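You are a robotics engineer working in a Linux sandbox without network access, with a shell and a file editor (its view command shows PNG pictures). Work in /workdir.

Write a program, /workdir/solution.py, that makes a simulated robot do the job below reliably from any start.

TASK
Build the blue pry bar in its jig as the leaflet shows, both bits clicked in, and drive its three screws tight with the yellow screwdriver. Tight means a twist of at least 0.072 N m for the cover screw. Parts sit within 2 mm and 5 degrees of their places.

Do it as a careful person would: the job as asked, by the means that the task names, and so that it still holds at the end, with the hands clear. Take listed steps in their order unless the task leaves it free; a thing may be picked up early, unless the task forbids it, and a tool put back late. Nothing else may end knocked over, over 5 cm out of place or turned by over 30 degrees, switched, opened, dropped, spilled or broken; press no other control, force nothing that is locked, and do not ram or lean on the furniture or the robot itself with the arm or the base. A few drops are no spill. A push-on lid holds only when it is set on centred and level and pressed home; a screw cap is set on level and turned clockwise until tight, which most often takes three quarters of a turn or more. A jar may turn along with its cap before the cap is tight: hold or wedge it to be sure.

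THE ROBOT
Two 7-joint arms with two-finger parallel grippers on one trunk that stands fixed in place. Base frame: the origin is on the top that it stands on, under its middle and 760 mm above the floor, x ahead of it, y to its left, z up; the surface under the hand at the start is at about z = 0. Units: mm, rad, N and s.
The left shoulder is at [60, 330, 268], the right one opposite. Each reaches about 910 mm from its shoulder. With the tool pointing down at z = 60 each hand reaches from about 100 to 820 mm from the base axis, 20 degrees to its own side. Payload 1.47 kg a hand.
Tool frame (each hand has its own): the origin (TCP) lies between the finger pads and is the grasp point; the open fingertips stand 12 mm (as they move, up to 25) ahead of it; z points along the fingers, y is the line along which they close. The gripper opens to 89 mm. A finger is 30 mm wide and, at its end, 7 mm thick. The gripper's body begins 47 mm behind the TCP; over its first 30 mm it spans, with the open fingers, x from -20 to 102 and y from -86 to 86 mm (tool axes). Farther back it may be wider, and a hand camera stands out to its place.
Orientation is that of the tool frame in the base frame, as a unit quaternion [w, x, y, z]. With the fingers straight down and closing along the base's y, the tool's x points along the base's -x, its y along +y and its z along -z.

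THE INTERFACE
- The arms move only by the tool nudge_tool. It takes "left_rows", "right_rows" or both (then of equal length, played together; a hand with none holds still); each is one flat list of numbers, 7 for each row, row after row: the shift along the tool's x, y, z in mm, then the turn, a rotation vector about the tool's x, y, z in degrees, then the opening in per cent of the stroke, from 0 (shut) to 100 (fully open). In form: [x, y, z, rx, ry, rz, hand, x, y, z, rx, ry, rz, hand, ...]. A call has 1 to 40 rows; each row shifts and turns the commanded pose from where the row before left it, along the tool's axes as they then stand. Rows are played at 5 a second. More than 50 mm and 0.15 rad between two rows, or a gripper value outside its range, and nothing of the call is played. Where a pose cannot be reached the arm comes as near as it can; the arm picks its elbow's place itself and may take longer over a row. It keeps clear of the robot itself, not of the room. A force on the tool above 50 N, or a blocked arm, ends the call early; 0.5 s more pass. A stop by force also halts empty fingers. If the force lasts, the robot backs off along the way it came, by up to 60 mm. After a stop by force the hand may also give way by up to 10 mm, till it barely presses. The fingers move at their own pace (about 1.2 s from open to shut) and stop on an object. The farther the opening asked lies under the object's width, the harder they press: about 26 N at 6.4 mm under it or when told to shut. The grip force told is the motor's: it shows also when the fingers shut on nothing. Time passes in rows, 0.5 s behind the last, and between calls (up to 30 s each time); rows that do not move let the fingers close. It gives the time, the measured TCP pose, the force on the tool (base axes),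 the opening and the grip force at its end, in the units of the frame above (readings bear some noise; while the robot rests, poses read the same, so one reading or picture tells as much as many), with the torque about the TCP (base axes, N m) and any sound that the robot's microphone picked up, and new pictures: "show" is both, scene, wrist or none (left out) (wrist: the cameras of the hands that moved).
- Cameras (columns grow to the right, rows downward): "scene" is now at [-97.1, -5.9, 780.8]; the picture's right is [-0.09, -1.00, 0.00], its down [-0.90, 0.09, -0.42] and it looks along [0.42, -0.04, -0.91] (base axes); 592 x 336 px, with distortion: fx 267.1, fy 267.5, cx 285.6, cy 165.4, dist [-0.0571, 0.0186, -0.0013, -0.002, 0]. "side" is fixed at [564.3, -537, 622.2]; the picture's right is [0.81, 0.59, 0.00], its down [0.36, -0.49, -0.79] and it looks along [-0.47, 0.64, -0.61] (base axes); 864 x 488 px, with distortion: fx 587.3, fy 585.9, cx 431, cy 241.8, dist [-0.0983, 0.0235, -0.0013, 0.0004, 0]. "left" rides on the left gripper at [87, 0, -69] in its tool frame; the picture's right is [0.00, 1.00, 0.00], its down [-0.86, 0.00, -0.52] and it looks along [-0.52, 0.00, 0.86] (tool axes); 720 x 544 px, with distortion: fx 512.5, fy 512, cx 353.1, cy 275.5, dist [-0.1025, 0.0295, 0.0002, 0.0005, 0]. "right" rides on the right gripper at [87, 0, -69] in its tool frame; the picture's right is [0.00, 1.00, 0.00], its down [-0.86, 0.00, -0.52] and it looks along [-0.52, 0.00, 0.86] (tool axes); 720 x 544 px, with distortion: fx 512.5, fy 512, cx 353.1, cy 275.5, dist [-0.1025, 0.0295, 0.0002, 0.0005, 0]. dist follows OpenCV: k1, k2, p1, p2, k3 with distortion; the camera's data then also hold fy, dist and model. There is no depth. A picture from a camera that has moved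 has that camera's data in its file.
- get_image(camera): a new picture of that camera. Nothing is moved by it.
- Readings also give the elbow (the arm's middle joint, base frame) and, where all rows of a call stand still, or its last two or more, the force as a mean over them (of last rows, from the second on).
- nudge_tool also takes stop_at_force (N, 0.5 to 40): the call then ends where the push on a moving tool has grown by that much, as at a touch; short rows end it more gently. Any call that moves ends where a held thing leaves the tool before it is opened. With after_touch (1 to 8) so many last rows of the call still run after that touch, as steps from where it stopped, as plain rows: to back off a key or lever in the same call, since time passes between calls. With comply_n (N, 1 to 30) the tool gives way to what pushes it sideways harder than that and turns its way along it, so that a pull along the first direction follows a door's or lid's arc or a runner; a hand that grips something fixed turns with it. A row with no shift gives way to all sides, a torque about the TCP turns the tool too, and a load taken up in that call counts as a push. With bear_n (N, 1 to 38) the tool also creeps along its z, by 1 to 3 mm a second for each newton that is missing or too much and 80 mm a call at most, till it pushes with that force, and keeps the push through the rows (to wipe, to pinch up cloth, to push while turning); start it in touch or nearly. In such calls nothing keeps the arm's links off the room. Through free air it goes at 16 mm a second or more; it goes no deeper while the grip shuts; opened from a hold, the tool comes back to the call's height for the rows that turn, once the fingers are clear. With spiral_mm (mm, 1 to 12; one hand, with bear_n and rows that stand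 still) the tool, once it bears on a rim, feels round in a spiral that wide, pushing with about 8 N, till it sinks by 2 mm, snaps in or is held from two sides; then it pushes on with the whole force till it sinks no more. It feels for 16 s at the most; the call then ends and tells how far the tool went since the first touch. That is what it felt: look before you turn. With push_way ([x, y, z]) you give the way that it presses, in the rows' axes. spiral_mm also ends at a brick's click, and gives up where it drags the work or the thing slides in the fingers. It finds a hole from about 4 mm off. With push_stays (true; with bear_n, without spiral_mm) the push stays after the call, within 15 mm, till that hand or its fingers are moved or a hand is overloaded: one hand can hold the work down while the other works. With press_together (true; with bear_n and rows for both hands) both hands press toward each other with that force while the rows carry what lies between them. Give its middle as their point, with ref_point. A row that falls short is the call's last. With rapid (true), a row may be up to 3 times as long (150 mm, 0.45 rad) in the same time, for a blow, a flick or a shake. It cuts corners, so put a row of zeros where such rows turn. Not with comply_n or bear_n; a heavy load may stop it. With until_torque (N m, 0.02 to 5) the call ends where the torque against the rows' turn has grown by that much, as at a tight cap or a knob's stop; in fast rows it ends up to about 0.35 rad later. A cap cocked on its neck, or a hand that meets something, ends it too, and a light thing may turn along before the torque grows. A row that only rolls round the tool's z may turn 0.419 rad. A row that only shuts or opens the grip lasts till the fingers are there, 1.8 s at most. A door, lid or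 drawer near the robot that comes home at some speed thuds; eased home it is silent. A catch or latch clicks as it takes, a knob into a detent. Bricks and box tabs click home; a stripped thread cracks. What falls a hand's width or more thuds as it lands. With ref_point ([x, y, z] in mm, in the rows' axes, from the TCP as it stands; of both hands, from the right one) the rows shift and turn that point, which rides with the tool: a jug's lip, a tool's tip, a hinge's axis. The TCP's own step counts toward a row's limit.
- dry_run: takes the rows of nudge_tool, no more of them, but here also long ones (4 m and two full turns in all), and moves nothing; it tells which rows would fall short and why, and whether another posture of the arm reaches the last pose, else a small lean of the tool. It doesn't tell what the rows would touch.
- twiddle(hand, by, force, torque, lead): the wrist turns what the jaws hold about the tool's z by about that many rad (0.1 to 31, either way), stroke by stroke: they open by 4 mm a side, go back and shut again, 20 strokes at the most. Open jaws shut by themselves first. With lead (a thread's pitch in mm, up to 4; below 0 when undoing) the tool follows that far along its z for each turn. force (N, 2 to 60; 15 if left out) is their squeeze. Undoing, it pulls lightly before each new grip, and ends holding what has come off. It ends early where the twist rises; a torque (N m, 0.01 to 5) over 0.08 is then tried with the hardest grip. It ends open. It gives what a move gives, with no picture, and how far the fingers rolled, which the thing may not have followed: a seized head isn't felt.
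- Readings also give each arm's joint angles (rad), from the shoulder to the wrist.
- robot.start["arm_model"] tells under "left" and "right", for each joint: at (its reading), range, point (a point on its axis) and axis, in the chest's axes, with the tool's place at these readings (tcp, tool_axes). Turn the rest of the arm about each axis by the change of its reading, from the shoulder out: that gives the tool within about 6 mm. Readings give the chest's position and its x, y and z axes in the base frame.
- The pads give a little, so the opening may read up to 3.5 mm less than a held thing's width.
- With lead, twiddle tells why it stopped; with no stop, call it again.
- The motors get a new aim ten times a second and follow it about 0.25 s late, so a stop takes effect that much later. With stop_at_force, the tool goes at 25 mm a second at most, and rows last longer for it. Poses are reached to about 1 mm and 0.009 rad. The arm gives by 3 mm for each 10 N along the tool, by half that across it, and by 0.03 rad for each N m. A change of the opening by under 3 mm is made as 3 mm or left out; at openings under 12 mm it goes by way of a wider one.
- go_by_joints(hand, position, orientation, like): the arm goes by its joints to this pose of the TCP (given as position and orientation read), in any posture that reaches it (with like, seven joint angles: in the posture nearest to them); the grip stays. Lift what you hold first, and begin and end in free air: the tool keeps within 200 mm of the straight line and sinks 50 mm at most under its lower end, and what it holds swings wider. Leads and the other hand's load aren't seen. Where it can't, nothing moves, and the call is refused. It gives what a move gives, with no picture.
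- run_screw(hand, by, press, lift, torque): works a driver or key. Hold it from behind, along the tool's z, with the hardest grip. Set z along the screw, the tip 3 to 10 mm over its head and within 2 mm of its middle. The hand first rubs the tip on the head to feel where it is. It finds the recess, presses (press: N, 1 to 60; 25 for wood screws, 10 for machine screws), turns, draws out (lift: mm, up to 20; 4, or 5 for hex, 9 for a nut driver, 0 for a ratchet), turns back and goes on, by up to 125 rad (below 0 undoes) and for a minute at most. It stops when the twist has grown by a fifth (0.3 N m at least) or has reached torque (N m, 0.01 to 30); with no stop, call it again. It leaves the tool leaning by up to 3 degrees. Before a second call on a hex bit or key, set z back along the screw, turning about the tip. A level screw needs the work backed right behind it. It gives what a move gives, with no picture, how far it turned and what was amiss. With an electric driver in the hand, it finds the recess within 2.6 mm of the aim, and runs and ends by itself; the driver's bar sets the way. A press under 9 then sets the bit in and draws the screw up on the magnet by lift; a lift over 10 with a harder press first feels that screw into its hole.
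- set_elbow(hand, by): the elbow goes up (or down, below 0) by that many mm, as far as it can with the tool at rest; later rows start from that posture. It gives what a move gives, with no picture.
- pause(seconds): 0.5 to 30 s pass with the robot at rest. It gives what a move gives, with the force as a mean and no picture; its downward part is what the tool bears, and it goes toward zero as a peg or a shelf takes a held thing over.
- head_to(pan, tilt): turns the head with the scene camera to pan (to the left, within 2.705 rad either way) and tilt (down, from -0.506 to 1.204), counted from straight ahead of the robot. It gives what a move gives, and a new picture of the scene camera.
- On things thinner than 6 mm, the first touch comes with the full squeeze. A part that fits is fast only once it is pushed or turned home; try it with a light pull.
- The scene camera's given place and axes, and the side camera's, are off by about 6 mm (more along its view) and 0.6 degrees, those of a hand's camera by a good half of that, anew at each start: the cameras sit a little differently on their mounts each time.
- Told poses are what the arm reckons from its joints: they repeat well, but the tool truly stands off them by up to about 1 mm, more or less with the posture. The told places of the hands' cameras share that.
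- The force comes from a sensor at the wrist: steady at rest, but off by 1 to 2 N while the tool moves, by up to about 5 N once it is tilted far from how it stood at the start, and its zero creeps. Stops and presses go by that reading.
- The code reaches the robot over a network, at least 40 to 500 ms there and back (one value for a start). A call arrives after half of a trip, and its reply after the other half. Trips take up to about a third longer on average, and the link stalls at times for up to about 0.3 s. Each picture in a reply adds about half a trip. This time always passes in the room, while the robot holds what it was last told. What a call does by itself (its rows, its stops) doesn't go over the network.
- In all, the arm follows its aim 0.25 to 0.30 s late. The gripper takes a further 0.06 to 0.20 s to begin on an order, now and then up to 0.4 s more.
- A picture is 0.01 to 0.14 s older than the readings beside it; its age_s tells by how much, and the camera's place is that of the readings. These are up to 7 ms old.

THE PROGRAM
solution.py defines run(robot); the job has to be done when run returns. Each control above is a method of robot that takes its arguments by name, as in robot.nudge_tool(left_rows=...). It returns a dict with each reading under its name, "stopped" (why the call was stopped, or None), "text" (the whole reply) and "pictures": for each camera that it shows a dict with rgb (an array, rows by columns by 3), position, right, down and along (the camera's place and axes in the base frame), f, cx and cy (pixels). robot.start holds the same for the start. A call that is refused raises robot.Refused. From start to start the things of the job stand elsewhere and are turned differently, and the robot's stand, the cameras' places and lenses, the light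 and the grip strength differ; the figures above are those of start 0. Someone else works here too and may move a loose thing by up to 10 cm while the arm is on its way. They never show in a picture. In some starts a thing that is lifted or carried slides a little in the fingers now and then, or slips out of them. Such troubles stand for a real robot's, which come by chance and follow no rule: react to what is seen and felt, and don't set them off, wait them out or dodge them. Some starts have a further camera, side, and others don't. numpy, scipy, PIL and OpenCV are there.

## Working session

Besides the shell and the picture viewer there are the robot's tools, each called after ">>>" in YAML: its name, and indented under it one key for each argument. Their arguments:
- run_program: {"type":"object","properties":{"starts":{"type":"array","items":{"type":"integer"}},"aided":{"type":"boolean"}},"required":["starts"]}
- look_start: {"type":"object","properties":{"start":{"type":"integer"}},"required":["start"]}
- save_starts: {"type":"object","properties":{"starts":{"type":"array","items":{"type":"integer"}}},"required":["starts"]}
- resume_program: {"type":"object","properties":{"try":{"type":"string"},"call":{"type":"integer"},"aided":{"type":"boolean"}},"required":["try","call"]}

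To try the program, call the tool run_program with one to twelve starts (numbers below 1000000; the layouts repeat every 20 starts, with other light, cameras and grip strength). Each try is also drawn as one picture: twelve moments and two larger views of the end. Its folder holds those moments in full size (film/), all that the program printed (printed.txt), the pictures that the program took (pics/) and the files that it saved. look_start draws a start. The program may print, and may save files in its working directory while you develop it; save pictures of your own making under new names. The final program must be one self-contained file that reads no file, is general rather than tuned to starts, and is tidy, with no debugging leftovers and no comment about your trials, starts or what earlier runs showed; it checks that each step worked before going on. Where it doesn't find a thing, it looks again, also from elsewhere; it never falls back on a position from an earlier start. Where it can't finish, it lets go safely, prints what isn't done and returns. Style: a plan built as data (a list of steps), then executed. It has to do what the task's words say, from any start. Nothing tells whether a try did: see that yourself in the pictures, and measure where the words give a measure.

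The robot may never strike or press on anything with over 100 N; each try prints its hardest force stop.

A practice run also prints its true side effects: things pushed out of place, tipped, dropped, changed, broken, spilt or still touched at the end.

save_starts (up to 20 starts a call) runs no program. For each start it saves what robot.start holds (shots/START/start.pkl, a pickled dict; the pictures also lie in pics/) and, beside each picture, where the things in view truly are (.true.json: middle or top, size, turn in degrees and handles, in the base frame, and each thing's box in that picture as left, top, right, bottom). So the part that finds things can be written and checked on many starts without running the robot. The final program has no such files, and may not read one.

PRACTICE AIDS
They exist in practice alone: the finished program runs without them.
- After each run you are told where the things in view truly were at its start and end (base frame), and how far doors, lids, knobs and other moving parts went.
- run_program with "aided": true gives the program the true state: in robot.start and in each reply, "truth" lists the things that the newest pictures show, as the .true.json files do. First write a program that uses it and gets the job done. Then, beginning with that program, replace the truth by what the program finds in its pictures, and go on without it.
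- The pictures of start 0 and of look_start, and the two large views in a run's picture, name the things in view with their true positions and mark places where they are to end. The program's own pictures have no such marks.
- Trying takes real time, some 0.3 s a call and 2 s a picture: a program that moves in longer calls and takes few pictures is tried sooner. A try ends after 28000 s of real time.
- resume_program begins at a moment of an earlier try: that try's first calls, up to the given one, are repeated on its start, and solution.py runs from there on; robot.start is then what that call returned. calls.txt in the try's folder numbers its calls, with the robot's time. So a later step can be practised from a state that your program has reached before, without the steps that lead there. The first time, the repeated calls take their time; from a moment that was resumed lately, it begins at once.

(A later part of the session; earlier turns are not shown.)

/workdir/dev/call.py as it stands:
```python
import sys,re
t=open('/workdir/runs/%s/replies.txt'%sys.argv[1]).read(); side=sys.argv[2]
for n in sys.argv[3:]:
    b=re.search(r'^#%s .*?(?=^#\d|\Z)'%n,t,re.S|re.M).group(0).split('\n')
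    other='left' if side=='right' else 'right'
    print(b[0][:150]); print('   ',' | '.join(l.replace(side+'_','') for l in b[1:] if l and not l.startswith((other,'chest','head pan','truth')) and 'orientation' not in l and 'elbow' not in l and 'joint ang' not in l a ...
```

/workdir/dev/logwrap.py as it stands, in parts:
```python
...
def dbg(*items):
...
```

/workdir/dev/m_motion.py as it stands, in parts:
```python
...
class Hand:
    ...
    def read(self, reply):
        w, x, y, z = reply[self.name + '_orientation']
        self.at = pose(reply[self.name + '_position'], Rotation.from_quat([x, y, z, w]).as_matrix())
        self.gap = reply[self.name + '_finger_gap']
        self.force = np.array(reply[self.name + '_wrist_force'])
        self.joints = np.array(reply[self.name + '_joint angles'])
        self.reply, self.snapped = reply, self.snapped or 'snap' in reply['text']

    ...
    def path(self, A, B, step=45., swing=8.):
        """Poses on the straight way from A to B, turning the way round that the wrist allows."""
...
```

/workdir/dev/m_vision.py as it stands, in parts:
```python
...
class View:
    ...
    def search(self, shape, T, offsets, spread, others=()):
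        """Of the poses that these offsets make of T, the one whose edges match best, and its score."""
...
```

```bash
cd /workdir; python3 dev/call.py 043_start450 left 288 289 290 291 292 293; python3 dev/call.py 043_start450 left 330 331 332 333 334 335;  python3 dev/call.py 043_start450 right 233 234 235 236; echo; python3 dev/call.py 043_start456 left 58 59 60 61 62
```

```text
#288 nudge_tool {'left_rows': '2 rows, last [0.0, 0.0, 0.0, 0.0, 0.0, 0.0, 21.1]'}
    time_s: 827.6 | position: [161.0, -77.8, 61.1] | wrist_force: [-0.1, 0.5, -0.1] | wrist_torque: [-0.07, -0.01, 0.0] | finger_gap: 18.3 | grip_force: 0.0 | left joints allow a turn about the tool's z of: [2.793, -3.316]
#289 nudge_tool {'left_rows': '15 rows, last [0.0, 0.0, 0.0, 0.0, 0.0, -0.0, 21.1]', 'stop_at_force': 4}
    time_s: 831.2 | position: [161.5, -78.6, 46.2] | wrist_force: [-0.6, 0.5, 0.1] | wrist_torque: [-0.05, -0.08, 0.02] | finger_gap: 18.3 | grip_force: 0.0 | left joints allow a turn about the tool's z of: [2.967, -4.014]
#290 nudge_tool {'left_rows': '2 rows, last [0.0, 0.0, 0.0, 0.0, 0.0, 0.0, 0.0]'}
    time_s: 832.6 | position: [161.5, -78.7, 46.3] | wrist_force: [-0.7, 0.7, 0.4] | mean force: [-0.54, 0.61, 0.28] | wrist_torque: [-0.09, -0.09, 0.01] | finger_gap: 9.0 | grip_force: 28.3 | left joints allow a turn about the tool's z of: [2.967, -4.014]
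#291 nudge_tool {'left_rows': '2 rows, last [0.0, 0.0, 0.0, 0.0, 0.0, 0.0, 21.1]'}
    time_s: 834.1 | position: [161.5, -78.5, 46.3] | wrist_force: [-0.5, 0.5, 0.1] | mean force: [-0.45, 0.68, 0.17] | wrist_torque: [-0.06, -0.07, 0.01] | finger_gap: 18.7 | grip_force: 0.0 | left joints allow a turn about the tool's z of: [2.967, -4.014]
#292 nudge_tool {'left_rows': '2 rows, last [0.0, 0.0, 0.0, 0.0, 0.0, 0.0, 21.1]'}
    time_s: 835.1 | position: [161.2, -79.0, 48.6] | wrist_force: [-0.5, 0.7, -0.3] | wrist_torque: [-0.09, -0.06, 0.01] | finger_gap: 18.7 | grip_force: 0.0 | left joints allow a turn about the tool's z of: [2.967, -4.014]
#293 nudge_tool {'left_rows': '2 rows, last [0.0, 0.0, 0.0, 0.0, 0.0, 0.0, 0.0]'}
    time_s: 836.7 | position: [161.6, -79.4, 49.8] | wrist_force: [0.5, 0.8, 2.7] | mean force: [0.31, 0.89, 2.05] | wrist_torque: [-0.04, -0.1, 0.01] | finger_gap: 0.0 | grip_force: 22.6 | left joints allow a turn about the tool's z of: [2.967, -4.014]
#330 nudge_tool {'left_rows': '2 rows, last [0.0, 0.0, 0.0, 0.0, 0.0, 0.0, 21.1]'}
    time_s: 953.1 | position: [161.5, -106.0, 61.8] | wrist_force: [-0.3, 0.5, 0.1] | wrist_torque: [-0.06, -0.04, 0.03] | finger_gap: 18.7 | grip_force: 0.0 | left joints allow a turn about the tool's z of: [3.491, -3.316]
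#331 nudge_tool {'left_rows': '15 rows, last [0.0, 0.0, 0.0, 0.0, 0.0, 0.0, 21.1]', 'stop_at_force': 4}
    time_s: 956.7 | position: [162.0, -105.8, 46.5] | wrist_force: [-0.3, 0.4, -0.1] | wrist_torque: [-0.05, -0.03, 0.03] | finger_gap: 18.7 | grip_force: 0.0 | left joints allow a turn about the tool's z of: [3.491, -3.84]
#332 nudge_tool {'left_rows': '2 rows, last [0.0, 0.0, 0.0, 0.0, 0.0, 0.0, 0.0]'}
    time_s: 958.1 | position: [162.0, -105.8, 46.6] | wrist_force: [-0.3, 0.3, 0.3] | mean force: [-0.28, 0.46, 0.27] | wrist_torque: [-0.04, -0.05, 0.02] | finger_gap: 9.0 | grip_force: 28.2 | left joints allow a turn about the tool's z of: [3.491, -3.84]
#333 nudge_tool {'left_rows': '2 rows, last [0.0, 0.0, 0.0, 0.0, 0.0, 0.0, 21.1]'}
    time_s: 959.6 | position: [162.0, -105.8, 46.5] | wrist_force: [-0.4, 0.5, 0.2] | mean force: [-0.32, 0.4, 0.17] | wrist_torque: [-0.07, -0.06, 0.03] | finger_gap: 18.7 | grip_force: 0.0 | left joints allow a turn about the tool's z of: [3.491, -3.84]
#334 nudge_tool {'left_rows': '2 rows, last [0.0, 0.0, 0.0, 0.0, 0.0, 0.0, 21.1]'}
    time_s: 960.6 | position: [161.6, -106.0, 48.7] | wrist_force: [-0.3, 0.4, 0.3] | wrist_torque: [-0.05, -0.04, 0.02] | finger_gap: 18.7 | grip_force: 0.0 | left joints allow a turn about the tool's z of: [3.491, -3.84]
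#335 nudge_tool {'left_rows': '2 rows, last [0.0, 0.0, 0.0, 0.0, 0.0, 0.0, 0.0]'}
    time_s: 962.5 | position: [162.3, -105.7, 49.8] | wrist_force: [-0.8, 1.3, 2.3] | mean force: [-0.57, 0.82, 1.62] | wrist_torque: [-0.08, -0.05, 0.02] | finger_gap: 0.0 | grip_force: 22.0 | left joints allow a turn about the tool's z of: [3.491, -3.84]
#233 nudge_tool {'right_rows': '3 rows, last [0.0, 0.0, 0.0, 0.0, 0.0, 0.0, 32.4]', 'show': 'wrist'}
    time_s: 665.4 | position: [141.5, -150.3, 71.3] | wrist_force: [0.0, -0.1, -0.3] | wrist_torque: [0.01, 0.02, 0.0] | finger_gap: 28.9 | grip_force: 0.0 | right joints allow a turn about the tool's z of: [0.0, -4.363]
#234 nudge_tool {'right_rows': '2 rows, last [0.0, 0.0, 0.0, 0.0, 0.0, 0.0, 21.1]'}
    time_s: 666.9 | position: [142.9, -146.7, 60.1] | wrist_force: [0.0, -0.1, 0.0] | wrist_torque: [0.03, 0.03, 0.01] | finger_gap: 18.7 | grip_force: 0.0 | right joints allow a turn about the tool's z of: [0.0, -3.491]
#235 nudge_tool {'right_rows': '15 rows, last [0.0, 0.0, 0.0, -0.0, -0.0, -0.0, 21.1]', 'stop_at_force': 4}
    time_s: 670.5 | position: [143.0, -146.5, 55.5] | wrist_force: [0.1, -0.4, 0.1] | wrist_torque: [0.06, 0.03, 0.01] | finger_gap: 18.7 | grip_force: 0.1 | right joints allow a turn about the tool's z of: [0.0, -3.491]
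#236 nudge_tool {'right_rows': '2 rows, last [0.0, 0.0, 0.0, 0.0, 0.0, 0.0, 30.0]'}
    time_s: 672.0 | position: [143.0, -146.5, 55.4] | wrist_force: [0.2, -0.4, 0.1] | mean force: [0.13, -0.26, 0.15] | wrist_torque: [0.06, 0.04, 0.01] | finger_gap: 26.9 | grip_force: 0.0 | right joints allow a turn about the tool's z of: [0.0, -3.491]

#58 nudge_tool {'left_rows': '3 rows, last [0.0, 0.0, 0.0, 0.0, 0.0, 0.0, 30.7]', 'show': 'wrist'}
    time_s: 162.0 | position: [204.9, 190.7, 77.1] | wrist_force: [0.0, -0.3, 0.5] | wrist_torque: [0.06, 0.01, -0.02] | finger_gap: 26.8 | grip_force: 0.1 | left joints allow a turn about the tool's z of: [6.283, 0.0]
#59 nudge_tool {'left_rows': '2 rows, last [0.0, 0.0, 0.0, 0.0, 0.0, 0.0, 19.5]'}
    time_s: 164.0 | position: [205.6, 190.3, 56.7] | wrist_force: [-0.2, -0.2, 0.7] | wrist_torque: [0.04, -0.02, -0.02] | finger_gap: 16.7 | grip_force: 0.1 | left joints allow a turn about the tool's z of: [5.236, 0.0]
#60 nudge_tool {'left_rows': '15 rows, last [0.0, 0.0, 0.0, 0.0, 0.0, 0.0, 19.5]', 'stop_at_force': 4}
    time_s: 167.7 | position: [205.3, 190.3, 54.2] | wrist_force: [-0.2, -0.8, 0.3] | wrist_torque: [0.13, -0.03, 0.0] | finger_gap: 16.7 | grip_force: 0.1 | left joints allow a turn about the tool's z of: [5.236, 0.0]
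#61 nudge_tool {'left_rows': '2 rows, last [0.0, 0.0, 0.0, 0.0, 0.0, 0.0, 27.8]'}
    time_s: 169.0 | position: [205.2, 190.3, 54.1] | wrist_force: [-0.1, -0.7, 0.2] | mean force: [-0.19, -0.71, 0.34] | wrist_torque: [0.12, -0.01, 0.0] | finger_gap: 24.9 | grip_force: 0.1 | left joints allow a turn about the tool's z of: [5.236, 0.0]
#62 nudge_tool {'left_rows': '5 rows, last [0.0, 0.0, 0.0, 0.0, 0.0, 0.0, 27.8]'}
    time_s: 170.8 | position: [205.2, 190.2, 84.3] | wrist_force: [0.0, -0.4, 0.3] | wrist_torque: [0.06, 0.01, 0.0] | finger_gap: 24.9 | grip_force: 0.1 | left joints allow a turn about the tool's z of: [6.283, -0.524]
```

```bash
cd /workdir; awk '/^#59 /,/^#61 /' runs/043_start456/replies.txt | grep -v "^right\|chest\|head pan" | cut -c1-420; echo; awk '/^#234 /,/^#236 /' runs/043_start450/replies.txt | grep -v "^left\|chest\|head pan" | cut -c1-420
```

```text
#59 nudge_tool {'left_rows': '2 rows, last [0.0, 0.0, 0.0, 0.0, 0.0, 0.0, 19.5]'}
time_s: 164.0
left_position: [205.6, 190.3, 56.7]
left_orientation: [0.001, 0.69, 0.724, 0.001]
left_wrist_force: [-0.2, -0.2, 0.7]
left_wrist_torque: [0.04, -0.02, -0.02]
left_finger_gap: 16.7
left_grip_force: 0.1
left_joint angles: [0.515, -0.71, 0.422, 3.157, 0.429, 0.695, 2.126]
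left_elbow: [-84.9, 387.0, 520.8]
left joints allow a turn about the tool's z of: [5.236, 0.0]
#60 nudge_tool {'left_rows': '15 rows, last [0.0, 0.0, 0.0, 0.0, 0.0, 0.0, 19.5]', 'stop_at_force': 4}
time_s: 167.7
left_position: [205.3, 190.3, 54.2]
left_orientation: [0.001, 0.686, 0.727, 0.001]
left_wrist_force: [-0.2, -0.8, 0.3]
left_wrist_torque: [0.13, -0.03, 0.0]
left_finger_gap: 16.7
left_grip_force: 0.1
left_joint angles: [0.515, -0.695, 0.428, 3.161, 0.435, 0.677, 2.133]
left_elbow: [-82.2, 384.9, 524.0]
left joints allow a turn about the tool's z of: [5.236, 0.0]
#61 nudge_tool {'left_rows': '2 rows, last [0.0, 0.0, 0.0, 0.0, 0.0, 0.0, 27.8]'}

#234 nudge_tool {'right_rows': '2 rows, last [0.0, 0.0, 0.0, 0.0, 0.0, 0.0, 21.1]'}
time_s: 666.9
right_position: [142.9, -146.7, 60.1]
right_orientation: [-0.001, 0.966, 0.258, 0.001]
right_wrist_force: [0.0, -0.1, 0.0]
right_wrist_torque: [0.03, 0.03, 0.01]
right_finger_gap: 18.7
right_grip_force: 0.0
right_joint angles: [0.902, -0.735, 0.407, 3.159, 0.415, 0.716, 0.372]
right_elbow: [-56.0, -443.1, 518.0]
right joints allow a turn about the tool's z of: [0.0, -3.491]
#235 nudge_tool {'right_rows': '15 rows, last [0.0, 0.0, 0.0, -0.0, -0.0, -0.0, 21.1]', 'stop_at_force': 4}
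time_s: 670.5
right_position: [143.0, -146.5, 55.5]
right_orientation: [-0.001, 0.966, 0.257, 0.001]
right_wrist_force: [0.1, -0.4, 0.1]
right_wrist_torque: [0.06, 0.03, 0.01]
right_finger_gap: 18.7
right_grip_force: 0.1
right_joint angles: [0.904, -0.705, 0.412, 3.163, 0.422, 0.684, 0.37]
right_elbow: [-51.0, -438.0, 521.8]
right joints allow a turn about the tool's z of: [0.0, -3.491]
#236 nudge_tool {'right_rows': '2 rows, last [0.0, 0.0, 0.0, 0.0, 0.0, 0.0, 30.0]'}
```

```bash
cd /workdir; cat > dev/t_fold.py <<'EOF'
import glob, re, numpy as np, sys
rows=[]
for f in sorted(glob.glob('runs/0*/replies.txt')):
    s=open(f).read()
    for blk in re.split(r'\n(?=#\d+ )', s):
        n=blk.split(' ')[0]
        for h,sy in (('left',330),('right',-330)):
            if h+'_rows' not in blk.split('\n')[0] and "'%s'"%h not in blk.split('\n')[0]: continue
            p=re.search(h+r'_position: (\[.*?\])',blk); j=re.search(h+r'_joint angles: (\[.*?\])',blk); o=re.search(h+r'_orientation: (\[.*?\])',blk)
            if not p or not j: continue
            p=eval(p[1]); j=eval(j[1]); o=eval(o[1])
            r=np.hypot(p[0]-60,p[1]-sy)
            if j[3]>3.08:
                al=re.search(h+r" joints allow.*: (\[.*\])",blk)
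                rows.append((f.split('/')[1],n,h,round(r,1),p[2],j,'OUT' if 'out of reach' in blk else '', al and al[1]))
for r in rows:
    if r[4]<float(sys.argv[1]): print(*r)
EOF
python3 dev/t_fold.py 64 | awk '{print}' | cut -c1-160 | tail -90
```

```text
039_start428 #62 right 221.9 56.9 [0.881, -0.552, -0.12, 3.1, -0.113, 0.599, -1.136]  [3.491, -2.618]
039_start428 #70 right 221.3 57.4 [0.869, -0.56, -0.124, 3.103, -0.115, 0.6, -1.148]  [3.316, -2.618]
039_start428 #80 right 210.9 61.4 [0.757, -0.646, -0.192, 3.129, -0.194, 0.661, -1.251]  [3.142, -2.443]
039_start428 #81 right 211.2 57.3 [0.756, -0.621, -0.194, 3.133, -0.197, 0.634, -1.25]  [3.142, -2.443]
039_start428 #82 right 211.2 57.3 [0.756, -0.621, -0.194, 3.133, -0.197, 0.634, -1.25]  [3.142, -2.443]
039_start428 #90 right 212.2 57.4 [0.757, -0.623, -0.187, 3.135, -0.19, 0.628, -1.25]  [3.142, -2.443]
039_start428 #101 right 224.0 58.7 [0.866, -0.555, -0.073, 3.098, -0.044, 0.593, -1.164]  [3.316, -2.618]
039_start428 #102 right 224.0 58.7 [0.866, -0.555, -0.073, 3.098, -0.044, 0.593, -1.164]  [3.316, -2.618]
039_start428 #173 right 206.9 63.9 [0.56, -0.688, -0.099, 3.145, -0.091, 0.682, -1.447]  [2.618, -2.269]
039_start428 #174 right 206.9 63.9 [0.56, -0.688, -0.099, 3.145, -0.091, 0.682, -1.447]  [2.618, -2.269]
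039_start430 #23 right 200.7 47.5 [0.407, -0.672, -0.525, 3.163, -0.536, 0.651, 2.021]  [1.047, -5.585]
039_start430 #24 right 201.0 32.0 [0.442, -0.56, -0.597, 3.163, -0.616, 0.539, 2.063]  [1.047, -5.585]
039_start430 #25 right 201.0 32.0 [0.442, -0.56, -0.597, 3.163, -0.616, 0.539, 2.065]  [1.047, -5.585]
039_start430 #26 right 201.5 47.9 [0.438, -0.679, -0.574, 3.157, -0.581, 0.661, 2.049]  [1.047, -5.585]
039_start430 #1047 right 222.8 47.7 [-0.59, -0.534, -0.513, 3.093, -0.475, 0.578, -0.618]  [4.189, -2.967]
039_start430 #1048 right 222.7 32.1 [-0.583, -0.433, -0.532, 3.098, -0.489, 0.469, -0.616]  [4.189, -2.967]
039_start430 #1049 right 222.8 32.2 [-0.583, -0.435, -0.532, 3.098, -0.487, 0.469, -0.616]  [4.189, -2.967]
039_start430 #1050 right 222.1 47.0 [-0.592, -0.534, -0.513, 3.094, -0.478, 0.576, -0.618]  [4.189, -2.967]
039_start430 #1051 right 200.2 46.3 [0.412, -0.667, -0.539, 3.163, -0.545, 0.646, 2.021]  [1.047, -5.585]
039_start430 #1052 right 200.7 32.1 [0.45, -0.562, -0.6, 3.161, -0.62, 0.548, 2.08]  [0.873, -5.585]
039_start430 #1053 right 200.7 32.1 [0.45, -0.562, -0.6, 3.161, -0.62, 0.548, 2.08]  [0.873, -5.585]
039_start430 #1054 right 200.6 62.2 [0.447, -0.771, -0.55, 3.145, -0.553, 0.771, 2.056]  [1.222, -5.585]
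043_start442 #257 right 194.2 50.6 [0.92, -0.791, -0.737, 3.159, -0.745, 0.78, -0.611]  [3.665, -2.793]
043_start442 #258 right 194.4 50.6 [0.918, -0.791, -0.735, 3.159, -0.744, 0.78, -0.611]  [3.665, -2.793]
043_start442 #337 left 227.0 58.2 [0.925, -0.534, -0.084, 3.086, -0.089, 0.588, -0.684]  [3.142, -3.491]
043_start442 #338 left 227.2 42.4 [0.923, -0.445, -0.086, 3.096, -0.093, 0.49, -0.682]  [3.142, -3.491]
043_start442 #339 left 227.2 42.4 [0.923, -0.445, -0.086, 3.096, -0.093, 0.49, -0.682]  [3.142, -3.491]
043_start442 #340 left 226.9 58.0 [0.923, -0.532, -0.084, 3.087, -0.087, 0.586, -0.686]  [3.142, -3.491]
043_start449 #32 right 225.6 55.9 [0.852, -0.534, -0.244, 3.089, -0.225, 0.585, -0.744]  [4.189, -2.967]
043_start449 #33 right 225.5 44.8 [0.852, -0.473, -0.248, 3.096, -0.229, 0.517, -0.742]  [4.014, -2.967]
043_start449 #34 right 225.5 44.8 [0.852, -0.473, -0.248, 3.096, -0.229, 0.517, -0.742]  [4.014, -2.967]
043_start449 #47 right 220.6 51.8 [0.81, -0.536, -0.23, 3.107, -0.211, 0.574, -0.787]  [3.84, -2.967]
043_start449 #48 right 220.7 51.8 [0.81, -0.536, -0.23, 3.105, -0.211, 0.572, -0.787]  [3.84, -2.967]
043_start449 #60 right 220.4 62.2 [0.817, -0.595, -0.225, 3.098, -0.218, 0.639, -0.773]  [4.014, -2.967]
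043_start449 #61 right 221.8 57.7 [0.817, -0.564, -0.227, 3.1, -0.22, 0.607, -0.771]  [3.84, -2.967]
043_start449 #62 right 221.8 57.6 [0.817, -0.564, -0.227, 3.1, -0.22, 0.607, -0.771]  [3.84, -2.967]
043_start449 #70 right 221.5 57.6 [0.808, -0.564, -0.223, 3.1, -0.204, 0.607, -0.791]  [3.84, -2.967]
043_start449 #80 right 201.2 60.9 [0.686, -0.71, -0.276, 3.156, -0.278, 0.703, -0.881]  [3.316, -2.793]
043_start449 #81 right 201.5 57.5 [0.684, -0.688, -0.278, 3.159, -0.281, 0.679, -0.881]  [4.363, -2.793]
043_start449 #82 right 201.5 57.5 [0.684, -0.688, -0.278, 3.159, -0.281, 0.679, -0.881]  [4.363, -2.793]
043_start449 #90 right 203.1 57.4 [0.75, -0.691, -0.377, 3.15, -0.372, 0.688, -0.822]  [4.014, -2.793]
043_start449 #101 right 226.5 57.6 [0.853, -0.534, -0.241, 3.081, -0.216, 0.599, -0.749]  [4.363, -2.967]
043_start449 #102 right 226.5 57.6 [0.853, -0.534, -0.241, 3.081, -0.216, 0.599, -0.749]  [4.363, -2.967]
043_start449 #114 left 228.3 58.4 [0.974, -0.532, -0.12, 3.084, -0.106, 0.585, -0.639]  [3.142, -3.84]
043_start449 #115 left 228.7 41.1 [0.977, -0.431, -0.126, 3.093, -0.11, 0.478, -0.648]  [3.142, -3.665]
043_start449 #116 left 228.6 41.2 [0.976, -0.433, -0.126, 3.093, -0.11, 0.48, -0.648]  [3.142, -3.665]
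043_start449 #117 left 228.8 56.0 [0.977, -0.515, -0.12, 3.082, -0.105, 0.571, -0.646]  [3.142, -3.665]
043_start450 #24 right 200.7 47.8 [0.833, -0.967, -1.115, 3.096, -1.091, 0.99, 2.361]  [1.047, -5.585]
043_start450 #25 right 200.9 32.5 [0.869, -0.871, -1.196, 3.096, -1.164, 0.892, 2.393]  [1.047, -5.585]
043_start450 #26 right 200.8 32.5 [0.869, -0.871, -1.194, 3.096, -1.162, 0.892, 2.393]  [1.047, -5.585]
043_start450 #27 right 201.0 47.5 [0.833, -0.969, -1.119, 3.098, -1.094, 0.99, 2.363]  [1.047, -5.585]
043_start450 #28 right 184.7 47.1 [-0.031, -1.653, -1.428, 3.149, -1.428, 1.609, -0.017]  [2.967, -2.967]
043_start450 #29 right 185.3 32.3 [-0.04, -1.618, -1.531, 3.154, -1.531, 1.574, -0.023]  [2.967, -2.967]
043_start450 #30 right 185.3 32.2 [-0.04, -1.618, -1.531, 3.154, -1.531, 1.573, -0.023]  [2.967, -2.967]
043_start450 #31 right 185.1 62.7 [0.003, -1.691, -1.326, 3.133, -1.33, 1.649, -0.002]  [3.142, -2.967]
043_start450 #234 right 201.2 60.1 [0.902, -0.735, 0.407, 3.159, 0.415, 0.716, 0.372]  [0.0, -3.491]
043_start450 #235 right 201.4 55.5 [0.904, -0.705, 0.412, 3.163, 0.422, 0.684, 0.37]  [0.0, -3.491]
043_start450 #236 right 201.4 55.4 [0.904, -0.705, 0.412, 3.163, 0.422, 0.684, 0.37]  [0.0, -3.491]
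043_start450 #513 right 197.9 60.4 [1.061, -1.176, -1.147, 3.087, -1.131, 1.203, 1.011]  [2.443, -4.189]
043_start450 #528 right 192.0 59.3 [0.972, -1.237, -1.166, 3.101, -1.15, 1.257, 0.67]  [2.618, -3.84]
043_start450 #529 right 191.3 59.2 [1.042, -1.222, -1.154, 3.105, -1.14, 1.239, 0.744]  [2.618, -3.84]
043_start450 #575 right 186.0 48.1 [-0.087, -1.121, -1.141, 3.143, -1.145, 1.121, -0.058]  [0.873, -3.142]
043_start450 #576 right 186.0 32.4 [-0.059, -1.033, -1.234, 3.145, -1.237, 1.031, -0.028]  [0.524, -3.142]
043_start450 #577 right 186.0 32.5 [-0.061, -1.033, -1.234, 3.145, -1.237, 1.031, -0.028]  [0.524, -3.142]
043_start450 #578 right 185.5 47.2 [-0.096, -1.112, -1.138, 3.147, -1.143, 1.112, -0.063]  [0.873, -3.142]
043_start450 #579 right 200.8 47.0 [0.374, -0.649, -0.468, 3.161, -0.48, 0.639, 1.962]  [1.047, -5.585]
043_start450 #580 right 201.3 32.4 [0.407, -0.543, -0.522, 3.161, -0.55, 0.536, 2.009]  [1.047, -5.585]
043_start450 #581 right 201.3 32.3 [0.407, -0.541, -0.52, 3.161, -0.55, 0.534, 2.009]  [1.047, -5.585]
043_start450 #582 right 201.3 62.4 [0.407, -0.75, -0.48, 3.143, -0.492, 0.757, 1.986]  [1.571, -5.585]
043_start454 #161 right 222.5 63.8 [0.319, -0.593, 0.195, 3.093, 0.187, 0.641, -1.344]  [2.094, -2.618]
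043_start454 #162 right 222.4 63.8 [0.319, -0.593, 0.195, 3.093, 0.187, 0.641, -1.344]  [2.094, -2.618]
043_start456 #59 left 201.8 56.7 [0.515, -0.71, 0.422, 3.157, 0.429, 0.695, 2.126]  [5.236, 0.0]
043_start456 #60 left 201.6 54.2 [0.515, -0.695, 0.428, 3.161, 0.435, 0.677, 2.133]  [5.236, 0.0]
043_start456 #61 left 201.5 54.1 [0.515, -0.693, 0.428, 3.161, 0.435, 0.677, 2.133]  [5.236, 0.0]
043_start456 #226 right 211.2 57.4 [0.738, -0.646, 0.403, 3.128, 0.393, 0.658, 1.798]  [0.524, -5.76]
043_start456 #227 right 204.5 57.1 [0.707, -0.684, 0.372, 3.15, 0.372, 0.675, 1.751]  [0.349, -5.76]
043_start456 #416 right 214.4 57.7 [1.026, -0.625, -0.316, 3.128, -0.257, 0.627, -1.227]  [3.84, -2.443]
043_start456 #417 right 214.8 57.6 [1.028, -0.62, -0.316, 3.126, -0.257, 0.627, -1.225]  [3.84, -2.443]
043_start456 #418 right 215.0 56.6 [1.028, -0.613, -0.314, 3.124, -0.257, 0.62, -1.223]  [3.84, -2.443]
043_start456 #419 right 215.4 57.3 [1.028, -0.614, -0.314, 3.124, -0.257, 0.623, -1.223]  [4.014, -2.443]
043_start457 #30 right 225.3 58.8 [0.838, -0.56, -0.239, 3.094, -0.197, 0.599, -0.775]  [4.014, -2.967]
043_start457 #31 right 226.1 48.1 [0.84, -0.494, -0.243, 3.098, -0.201, 0.527, -0.775]  [4.014, -2.967]
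043_start457 #32 right 226.1 48.1 [0.84, -0.494, -0.243, 3.1, -0.201, 0.527, -0.775]  [4.014, -2.967]
043_start457 #44 right 220.2 61.9 [0.796, -0.609, -0.225, 3.11, -0.19, 0.627, -0.817]  [3.84, -2.793]
043_start457 #45 right 221.2 49.9 [0.796, -0.536, -0.232, 3.117, -0.194, 0.548, -0.819]  [3.665, -2.793]
043_start457 #46 right 221.1 49.8 [0.796, -0.534, -0.232, 3.117, -0.194, 0.548, -0.819]  [3.665, -2.793]
043_start457 #58 right 222.9 61.7 [0.794, -0.576, -0.18, 3.091, -0.175, 0.63, -0.792]  [3.84, -2.967]
043_start457 #59 right 222.4 58.2 [0.794, -0.557, -0.182, 3.094, -0.176, 0.607, -0.792]  [3.84, -2.967]
043_start457 #60 right 222.7 57.4 [0.794, -0.553, -0.182, 3.096, -0.176, 0.602, -0.792]  [3.84, -2.967]
043_start457 #68 right 222.2 57.7 [0.798, -0.564, -0.204, 3.1, -0.192, 0.604, -0.792]  [3.665, -2.967]
```

```bash
cd /workdir; cat > dev/t_sgrip.py <<'EOF'
import glob, re, numpy as np, sys, os
for d in sorted(glob.glob('runs/0*')):
    if int(os.path.basename(d)[:3])<31 or not os.path.exists(d+'/dbg.txt') or not os.path.exists(d+'/replies.txt'): continue
    blks={b.split(' ')[0]:b for b in re.split(r'\n(?=#\d+ )', open(d+'/replies.txt').read())}
    step=''; L=open(d+'/dbg.txt').read().split('\n'); out=[]
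    for i,l in enumerate(L):
        if '== step' in l: step=l
        if 'gripped' in l and 'screw' in step and 'step 1' in step and int(re.search(r'step (\d+)',step)[1])<17:
            n=int(l.split()[0][1:]); s=[]
            if '#%d'%n not in blks: continue
            h='left' if 'left_rows' in blks['#%d'%n].split('\n')[0] else 'right'
            for k in range(n-3,n+2):
                b=blks.get('#%d'%k,'')
                if not b or '0.0]\'' not in b.split('\n')[0]: continue
                z=eval(re.search(h+r'_position: (\[.*?\])',b)[1])[2]; g=re.search(h+r'_finger_gap: (\S+)',b)[1]; f=re.search(h+r'_grip_force: (\S+)',b)[1]
                s.append('%.1f:%s'%(z,g))
            out.append(h[0]+' '+' '.join(s)+' F'+f[:2]+(' X' if 'TROUBLE' in L[i+1] else ''))
    if out: print(os.path.basename(d)[1:].replace('_start',' '),' | '.join(out[:5]))
EOF
python3 dev/t_sgrip.py; grep -n "screw\b" dev/m_shapes.py | head; sed -n '/^def screw/,/^def /p;/^def board/,/^def /p' dev/m_shapes.py
```

```text
32 123 r 45.9:8.9 60.9:8.9 F27 | r 36.2:8.9 51.9:8.9 F28 | r 94.7:88.8 39.3:4.1 54.1:4.1 F26
32 124 r 34.8:8.8 49.6:8.8 F28 | r 94.7:88.8 25.2:4.0 40.1:4.0 F25 | l 36.6:8.8 50.6:8.8 F28 | l 44.9:9.2 45.7:9.2 61.2:9.2 F27
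32 127 l 46.5:9.2 48.1:8.8 63.6:8.8 F25 | l 45.7:8.8 61.5:8.8 F25 | l 46.6:8.8 61.7:8.8 F24
33 132 r 46.6:8.8 60.7:8.8 F27 | r 95.0:88.5 71.5:8.8 86.5:8.8 F27 | l 46.8:8.8 61.1:8.8 F27 | r 95.3:88.8 49.1:0.0 F23 X | r 95.0:88.5 72.3:0.0 F19 X
33 133 r 46.3:8.9 61.1:8.9 F27 | r 46.1:9.2 48.6:8.9 63.6:8.9 F28 | r 46.5:8.9 61.2:8.9 F27 | r 95.2:88.8 72.1:0.0 F22 X | r 95.3:88.4 72.2:0.0 F20 X
33 134 r 49.0:0.0 F18 X | r 95.0:88.9 26.0:3.6 37.4:0.0 F19 X | r 94.4:88.9 25.1:3.9 36.3:0.0 F19 X | l 95.5:88.9 25.6:3.6 39.6:0.0 F18 X | l 95.2:88.9 26.8:3.1 36.5:0.0 F16 X
33 137 r 46.6:8.8 60.9:8.8 F27 | r 46.4:8.8 61.6:8.8 F28 | l 46.1:8.8 61.2:8.8 F27
37 402 r 46.1:8.8 61.7:8.8 F22 | l 36.7:8.8 51.5:8.8 F22 | l 46.5:8.8 61.3:8.8 F22
37 404 r 36.1:8.9 51.0:8.9 F27 | l 36.4:8.9 51.0:8.9 F26 | l 46.4:8.9 61.5:8.9 F27
37 410 l 45.9:8.8 60.7:8.8 F28 X | l 44.0:8.8 59.9:8.8 F27 X | l 42.9:8.8 58.0:8.8 F28 X
37 412 r 46.7:8.8 61.9:8.8 F28 | l 45.3:9.2 46.2:8.8 61.5:8.8 F28 | l 45.7:9.2 47.9:8.8 62.6:8.8 F28
37 414 r 43.1:9.2 43.9:8.8 58.4:8.8 F28 | r 46.6:8.8 61.5:8.8 F28 | r 46.3:8.8 61.2:8.8 F28 X | r 43.1:8.0 57.9:8.0 F27 X | r 58.7:0.0 F21 X
37 415 r 36.4:8.7 51.2:8.7 F24 | r 46.7:8.7 61.6:8.7 F25 | l 46.9:8.7 61.4:8.7 F25
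37 418 l 46.5:8.8 62.0:8.8 F28 | l 47.0:8.8 61.4:8.8 F27 | l 45.8:9.1 46.2:8.8 62.0:8.8 F27 | l 70.3:0.0 F21 X | l 71.0:0.0 F20 X
37 419 r 45.8:9.3 48.3:8.7 63.7:8.7 F27 | r 45.8:9.3 47.3:8.7 62.5:8.7 F27 | r 46.6:8.7 61.4:8.7 F27
39 420 l 36.3:8.8 51.7:8.8 F28 | l 45.4:8.8 59.7:8.8 F27 | l 46.1:8.8 61.5:8.8 F27
39 421 r 46.5:8.8 61.4:8.8 F27 | r 46.3:8.8 61.6:8.8 F27 | l 46.1:8.8 61.5:8.8 F27
39 423 r 35.9:8.8 51.5:8.8 F27 | r 46.3:8.8 61.1:8.8 F27 | l 45.2:9.2 45.9:8.8 61.3:8.8 F28
39 425 r 46.2:8.8 61.5:8.8 F20 | r 46.6:8.8 61.0:8.8 F20 | l 46.4:8.8 60.8:8.8 F21
39 426 r 46.6:9.1 47.9:8.7 62.8:8.7 F28 | l 45.9:8.7 61.4:8.7 F28 | l 46.5:8.7 61.0:8.7 F28
39 427 l 45.5:9.2 46.2:8.8 61.3:8.8 F28 | l 46.7:9.2 47.8:8.8 62.4:8.8 F27 | l 46.5:8.8 61.0:8.8 F27
39 428 r 46.0:8.8 61.2:8.8 F27 | r 46.4:8.8 61.0:8.8 F27 | r 46.9:8.8 61.2:8.8 F27
43 442 r 36.5:8.9 51.3:8.9 F26 | l 46.5:8.9 61.6:8.9 F25 | l 46.0:8.9 61.1:8.9 F27
43 449 r 36.3:8.7 51.3:8.7 F28 | r 45.9:8.7 61.1:8.7 F28 | l 46.4:8.7 61.5:8.7 F28
43 450 l 43.8:9.0 59.2:9.0 F27 | l 46.3:9.0 49.8:0.0 F22 X | l 46.6:9.0 49.8:0.0 F22 X | l 58.4:0.0 F22 X | l 58.3:0.0 F21 X
43 451 l 46.5:8.8 61.3:8.8 F21 | l 46.9:8.8 61.3:8.8 F20 | l 46.7:8.8 62.1:8.8 F20
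43 454 r 44.2:8.8 59.9:8.8 F22 | r 46.2:8.8 61.4:8.8 F22 | r 46.5:8.8 60.9:8.8 F22
43 457 r 46.5:8.9 61.6:8.9 F27 | r 46.6:8.9 61.3:8.9 F28 | l 46.2:8.9 61.4:8.9 F28
43 458 r 45.2:9.2 46.1:8.8 61.0:8.8 F28 | l 46.9:8.8 61.8:8.8 F28 | l 46.7:8.8 61.4:8.8 F28
176:def screw(whole):
266:          'screw': screw(True), 'head': screw(False)}
def screw(whole):
    """Its origin is the end of its shank; z runs to its head."""
    s = Shape()
    s.lathe([(11, 4.45), (14.2, 4.45), (15.3, 4.15), (16, 3.65)], marks=(16,), step=1.)
    s.circle(0, 0, 16, 2.7, 24)
    if whole:
        s.lathe([(0, 2.), (.7, 2.4), (11, 2.4)], step=.6)
        s.paint('grey', [-1.8, 1.8], [-1.8, 1.8], 16)
    return s


def jig():
def board():
    """Its origin is on the bench under its middle; x runs along the row of small parts, toward the screws' tubes."""
    s = Shape()
    s.outline(box(-115, 115, -85, 85), 8, step=4.)
    s.prism(box(-115, 115, -85, 85), 0, 8)
    rests = [(x, y, 4, 15, 19) for x in (-66, 54) for y in (-21, 21, 63)]
    for x, y, dx, dy, top in rests + [(-75, -63, 29, 4, 16), (-22, -63, 8.5, 3, 16), (11.5, -63, 8.5, 3, 16)]:
        s.outline(box(x - dx, x + dx, y - dy, y + dy), 16, step=3.)
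        s.prism(box(x - dx, x + dx, y - dy, y + dy), 8, 16)
        for side in (-1, 1) if top > 16 else ():
            s.prism(box(x - dx, x + dx, y + 12 * side, y + dy * side), 16, top)
    for tube in TUBES:
        s.lathe([(8, 4), (22, 4)], pose(tube), sides=12, marks=(22,), step=3.)
    s.paint('wood', np.arange(-108, 109, 36), [-78, -44, 0, 80], 8)
    s.paint('not wood', np.arange(-108, 109, 36), [-94, 94], 8)
    s.paint('not wood', [-124, 124], np.arange(-75, 76, 30), 8)
    return s


def screwdriver():
def screwdriver():
    """Its origin is the middle of its butt; x runs to its tip. The handle is a rounded square."""
    s = Shape()
    s.lathe([(104, 2.8), (200, 2.8), (DRIVER_LENGTH, .5)], ALONG_X, sides=16)
    a = np.arange(24) * np.pi / 12
    section = 1 - .037 * np.cos(a) + .022 * np.sin(a) + .035 * np.cos(2 * a) - .044 * np.cos(4 * a) + .023 * np.sin(4 * a)
    handle = [(0, 3.7), (1.2, 9.4), (3.8, 13.3), (8.6, 16.3), (17.4, 16.3), (41, 16.1), (54, 16), (66.2, 14.7),
              (78.5, 12.2), (85.2, 12.4), (94.2, 13.3), (99.2, 12.3), (102, 10), (102.9, 3.1)]
    s.lathe(handle, ALONG_X, marks=(17.4, 78.5), step=3., section=section)
    s.paint('yellow', [7, 13, 85, 92, 99], [-7, 0, 7], 10)
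    s.paint('not yellow', [25, 40, 55, 70, 112], [-7, 7], 10)
    return s


def driver_tip():
```

```bash
cd /workdir; python3 dev/t_fold.py 130 | python3 -c "
import sys,re
for l in sys.stdin:
    m=re.match(r'(\S+) (\S+) (\S+) (\S+) (\S+) (\[.*?\]) (.*)',l)
    j=eval(m[6]); r=float(m[4]); z=float(m[5])
    if j[3]>3.14 and (j[2]>0.2 or (m[3]=='left' and r<206)): print(l.strip()[:150])
" | awk '!seen[$1 $3 int($4/2) int($5/10)]++' | head -70
```

```text
032_start124 #231 right 208.7 40.5 [0.73, -0.553, 0.438, 3.143, 0.443, 0.553, 0.654]  [0.0, -4.712]
032_start124 #232 right 208.8 25.2 [0.726, -0.442, 0.449, 3.147, 0.459, 0.436, 0.649]  [0.0, -4.712]
032_start127 #100 right 205.4 57.6 [0.541, -0.691, 0.442, 3.142, 0.447, 0.693, 2.276]  [0.0, -6.283]
033_start132 #418 right 187.9 95.6 [0.684, -1.011, 0.398, 3.143, 0.396, 1.009, -0.286]  [0.175, -3.84]
036_start113 #117 right 212.1 43.8 [0.862, -0.539, 0.239, 3.142, 0.248, 0.541, -0.719]  [1.047, -3.316]
036_start113 #125 right 212.4 24.9 [0.864, -0.41, 0.244, 3.147, 0.257, 0.405, -0.721]  [1.047, -3.316]
036_start113 #127 right 211.9 44.4 [0.869, -0.548, 0.241, 3.142, 0.248, 0.548, -0.712]  [1.047, -3.316]
036_start113 #133 right 209.4 43.1 [0.885, -0.552, 0.255, 3.149, 0.253, 0.546, -0.689]  [1.047, -3.316]
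036_start113 #134 right 210.3 24.7 [0.883, -0.421, 0.26, 3.152, 0.262, 0.41, -0.693]  [0.873, -3.316]
036_start113 #136 right 207.9 44.5 [0.897, -0.569, 0.258, 3.154, 0.258, 0.559, -0.679]  [0.873, -3.316]
036_start113 #145 right 208.2 24.9 [0.878, -0.433, 0.302, 3.157, 0.307, 0.419, -0.703]  [0.524, -2.443]
037_start410 #24 right 203.0 48.2 [-0.14, -0.642, 0.419, 3.161, 0.424, 0.623, 1.452]  [0.0, -4.538]
037_start414 #422 right 186.4 94.5 [0.469, -1.009, 0.372, 3.15, 0.37, 1.005, -0.056]  [0.349, -4.014]
039_start426 #206 right 200.6 64.3 [0.318, -0.75, 0.309, 3.161, 0.311, 0.73, 1.885]  [0.524, -5.061]
039_start426 #207 right 200.1 59.7 [0.262, -0.74, 0.407, 3.163, 0.408, 0.719, 1.827]  [0.0, -4.887]
039_start426 #209 right 198.7 66.0 [0.26, -0.784, 0.401, 3.159, 0.401, 0.766, 1.826]  [0.0, -5.061]
043_start450 #233 right 197.3 71.3 [0.883, -0.831, 0.428, 3.156, 0.433, 0.815, 0.353]  [0.0, -4.363]
043_start450 #234 right 201.2 60.1 [0.902, -0.735, 0.407, 3.159, 0.415, 0.716, 0.372]  [0.0, -3.491]
043_start450 #235 right 201.4 55.5 [0.904, -0.705, 0.412, 3.163, 0.422, 0.684, 0.37]  [0.0, -3.491]
043_start456 #59 left 201.8 56.7 [0.515, -0.71, 0.422, 3.157, 0.429, 0.695, 2.126]  [5.236, 0.0]
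043_start456 #217 right 192.7 79.0 [0.499, -0.892, 0.374, 3.159, 0.375, 0.878, 1.538]  [0.175, -4.712]
043_start456 #222 right 186.4 94.8 [0.895, -1.028, 0.419, 3.15, 0.419, 1.019, 1.939]  [0.0, -6.109]
043_start456 #227 right 204.5 57.1 [0.707, -0.684, 0.372, 3.15, 0.372, 0.675, 1.751]  [0.349, -5.76]
043_start457 #191 right 191.7 94.5 [0.661, -0.955, 0.258, 3.143, 0.253, 0.951, -0.817]  [1.047, -3.316]
```

```bash
cd /workdir; cat dev/t_room.py; cat dev/t_room2.py | head -60; cat dev/lay.py | head -40; cat dev/tools.py | head -60
```

```text
exec(open('/workdir/dev/t_seated.py').read().split('if __name__')[0])
def dbg(*a): pass
for d in sys.argv[1:]:
    d=glob.glob('/workdir/runs/*_start'+d)[0]; st=next(s for s in (pickle.load(open(d+'/state%02d.pkl'%k,'rb')) for k in (3,4)) if s['job']['jig'] is not None)
    ns=sorted(int(f[-7:-4]) for f in glob.glob(d+'/v*.pkl')); ns=[n for n in ns if n<=st['call']][-3:]
    j=Job.__new__(Job); vars(j).update(st['job']); j.surveyed=[load1(d,n) for n in ns]
    for n in ('left','right'):
        h=Hand.__new__(Hand); vars(h).update(st['hands'][n]); h.barred=[]; setattr(j,n,h)
    for v in j.surveyed: v.camera=v.tool@j.right.mount; v.tint=j.right.tint
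    j.left.leaflet=j.right.leaflet=find_leaflet(j.surveyed)
    j.overview=lambda: j.surveyed; log=[]; ob=j.obstacles; aside=[]
    cache={}
    j.obstacles=lambda w: ob(w and not aside)
    j.set_driver_aside=lambda: (aside.append(1),log.append('aside'))
    def slide(s,p): j.jig=pose(s)@j.jig; log.append(s[:2].tolist())
    j.slide_jig=slide; t=time.process_time(); jig0=j.jig
    try: j.make_room()
    except Trouble as e: log.append(str(e))
    rooms=[[max(h.room(j.jig@BAR@p.seat@p.grasp(a)) for a in (0,180)) for h in (j.left,j.right)] for p in PARTS.values()]
    print(int(d.split('start')[1])%20,jig0[:2,3].round(),log,'%.1fs'%(time.process_time()-t),' '.join('%d/%d'%tuple(np.clip(r,-99,99)) for r in rooms))
exec(open('/workdir/dev/t_room.py').read().split("    j.set_driver_aside")[0]+'''
    pts,mar=ob(False); least=np.minimum(mar,from_jig(j.jig,pts)-2); print(d,show(j.jig),j.right.leaflet,j.left.leaflet)
    for dx in range(60,104,8):
        row=[]
        for dy in range(-24,70,8):
            s=np.array([dx,dy,0.]); jig=pose(s)@j.jig
            free=all((from_jig(pose(t*s)@j.jig,pts)>=least).all() for t in (1,.75,.5,.25))
            rooms=[max(h.room(jig@BAR@p.seat@p.grasp(a)) for a in (0,180) for h in (j.left,j.right)) for p in PARTS.values()]
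            holes=carry(jig@BAR,[(x,0,0) for x in SCREW_HOLES])
            near=min(norm((holes-c)[:,:2]).min()-r for c,r in((j.right.shoulder,165),(j.left.shoulder,220),(np.zeros(3),135)))
            row.append('%s%3d/%d/%2d'%(' ' if free else '#',min(rooms),np.argmin(rooms),near))
        print(dx,' '.join(row))
    k=np.argsort(from_jig(pose((84,8,0))@j.jig,pts)-least)[:3]; print(pts[k].round(),least[k])
''')
exec(open('/workdir/dev/tools.py').read())
def alltruth(k):
    out=[]
    for f in glob.glob('/workdir/shots/%d/pics/*.true.json'%k):
        for t in json.load(open(f))['things']:
            if not any(u['name']==t['name'] and norm(np.array(u['centre'])-t['centre'])<3 for u in out): out.append(t)
    d=RUNS[k]
    tr=json.load(open(d+'/truth.json'))
    for f in sorted(glob.glob(d+'/v*.pkl')): tr+=pickle.load(open(f,'rb')).get('truth') or []
    for t in tr:
        if not any(u['name']==t['name'] and norm(np.array(u['centre'])-t['centre'])<5 for u in out): out.append(t)
    return out
if __name__=='__main__':
    L=[alltruth(k) for k in range(20)]
    pickle.dump(L,open('/workdir/dev/layouts.pkl','wb'))
    ims=[]
    for k,tr in enumerate(L):
        s=.38; im=np.full((200,400,3),255,np.uint8)
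        f=lambda p:(int(200-p[1]*s),int(190-p[0]*s))
        for c in [(60,330),(60,-330)]:
            cv2.circle(im,f(c),int(63*s),(0,0,0),1); cv2.circle(im,f(c),int(185*s),(255,150,150),1)
        cv2.circle(im,f((0,0)),int(45*s),(0,0,0),1); cv2.circle(im,f((0,0)),int(128*s),(255,150,150),1)
        for t in tr:
            if 'size' not in t: continue
            T=flat(*t['centre'],t['yaw']); a,b=t['size'][0]/2,t['size'][1]/2
            col=(0,0,255) if 'plate' in t['name'] else (255,0,0) if 'jig' in t['name'] else (200,150,0) if 'driver' in t['name'] else (255,0,255) if 'screw' in t['name'] else (90,90,90)
            cv2.polylines(im,[np.array([f(p) for p in carry(T,[(*q,0) for q in box(-a,a,-b,b)])])],True,col,1)
            if 'jig' in t['name']:
                for x in SCREW_HOLES: cv2.circle(im,f(carry(T@BAR,(x,0,0))),2,(255,0,0),-1)
            if t['name']=='pry bar core':
                cv2.polylines(im,[np.array([f(p) for p in carry(T,[(*q,0) for q in box(-104,126,-107,57)])])],True,(0,160,0),1)
        cv2.putText(im,str(k),(5,195),0,.6,(0,0,0),1); cv2.rectangle(im,(0,0),(399,199),(200,200,200))
        ims.append(im)
    tile(ims,4)
import pickle,glob,os,sys,json,time
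D='/workdir/dev/'
for m in ['m_head','m_shapes','m_vision','m_find','m_fallen','m_motion','m_grasp','m_job']:
    if os.path.exists(D+m+'.py'): exec(compile(open(D+m+'.py').read(),D+m+'.py','exec'))
MOUNT0=pose((87,0,-69),rot('y',-31.17)@rot('z',90))
def told(p):
    U,_,Vt=np.linalg.svd(np.array([p['right'],p['down'],p['along']]).T); return pose(p['position'],U@Vt)
def oldview(f,cam=None,gap=88.9):
    r=pickle.load(open(f,'rb')); p=list(r['pictures'].values())[0]
    v=View(p,told(p)@inv(MOUNT0),gap,MOUNT0,np.zeros(2))
    if cam is not None: v.camera=cam
    return v
def overlay(v,items,scale=2,crop=None,gamma=1):
    im=cv2.resize((255*(v.rgb/255.)**gamma).astype(np.uint8),None,fx=scale,fy=scale,interpolation=cv2.INTER_CUBIC); allu=[]
    for k,(S,T) in enumerate(items):
        P,Tn=v.edges(S,T,[o for j,o in enumerate(items) if j!=k])
        if not len(P): continue
        uv,n=v.normals(T,P,Tn); a,st=v.seek(uv,n,2)
        for u,ok in zip(uv,(abs(a)<1)&(st>7)):
            cv2.circle(im,tuple(int(x) for x in np.round(((u+.5)*scale-.5)*16)),18,(0,255,0) if ok else (255,0,255),-1,cv2.LINE_AA,4)
        allu.append(uv)
    if crop is not None and allu:
        u=np.vstack(allu)*scale; c=(u.min(0)+u.max(0))/2; w,h=crop
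        x0=int(np.clip(c[0]-w/2,0,max(0,im.shape[1]-w))); y0=int(np.clip(c[1]-h/2,0,max(0,im.shape[0]-h))); im=im[y0:y0+h,x0:x0+w]
    return im
def tile(ims,cols,f='/tmp/a.png'):
    h=max(i.shape[0] for i in ims); w=max(i.shape[1] for i in ims); m=np.zeros((h*((len(ims)+cols-1)//cols),w*cols,3),np.uint8)
    for k,i in enumerate(ims): m[k//cols*h:k//cols*h+i.shape[0],k%cols*w:k%cols*w+i.shape[1]]=i
    cv2.imwrite(f,m[:,:,::-1])
def label(im,t):
    im=np.ascontiguousarray(im); cv2.putText(im,t,(4,14),0,.5,(255,255,255),1,cv2.LINE_AA); return im
def show(T): return '[%s | %s]'%(' '.join('%.2f'%x for x in T[:3,3]),' '.join('%.2f'%x for x in Rotation.from_matrix(T[:3,:3]).as_euler('xyz',degrees=True)))
def runviews(d):
    out=[]
    for f in sorted(glob.glob(d+'/v*.pkl')):
        r=pickle.load(open(f,'rb'))
        for c,p in r['pictures'].items():
            if c not in('left','right'): continue
            p=dict(p,rgb=cv2.imdecode(p['rgb'],1))
            w,x,y,z=r[c+'_orientation']; T=pose(r[c+'_position'],Rotation.from_quat([x,y,z,w]).as_matrix())
            v=View(p,T,r[c+'_finger_gap'],r['mounts'][c],r.get('tints',{}).get(c,np.zeros(2))); v.hand=c; v.n=int(f[-7:-4]); v.told=told(p); v.reply=r; out.append(v)
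    return out
def small(im,s): return cv2.resize(im,None,fx=s,fy=s,interpolation=cv2.INTER_AREA)
RUNS=sorted(glob.glob('/workdir/runs/007_*'))+sorted(glob.glob('/workdir/runs/008_*'))
TN={'pry bar jig':('jig',0,0),'pry bar back plate':('back plate',0,0),'pry bar core':('core',13.5,0),'pry bar cover plate':('cover plate',0,0),'pocket clip':('clip',8.4,0),'red banded bit':('red bit',0,3.2),'green banded bit':('green bit',0,3.2),'cover screw':('screw',0,0)}
def truthposes(truth):
    out={}
    for t in truth:
        if t['name'] in TN:
            n,dx,dz=TN[t['name']]
            T=flat(*t['centre'][:2],t['foot_top_z'][0]+dz,t['yaw']+180*(n=='green bit'))@pose((-dx,0,0))
            if n=='screw': out.setdefault('screws',[]).append(T)
            else: out[n]=T
        elif t['name']=='cross screwdriver' and t['size'][0]>195:
            out['screwdriver']=flat(*t['centre'][:2],15.5,t['yaw'])@pose((-102,0,0))
    return out
def runtruth(d):
    tr=json.load(open(d+'/truth.json')); out=truthposes(tr)
    for f in sorted(glob.glob(d+'/v*.pkl')):
        o=truthposes(pickle.load(open(f,'rb')).get('truth') or [])
```

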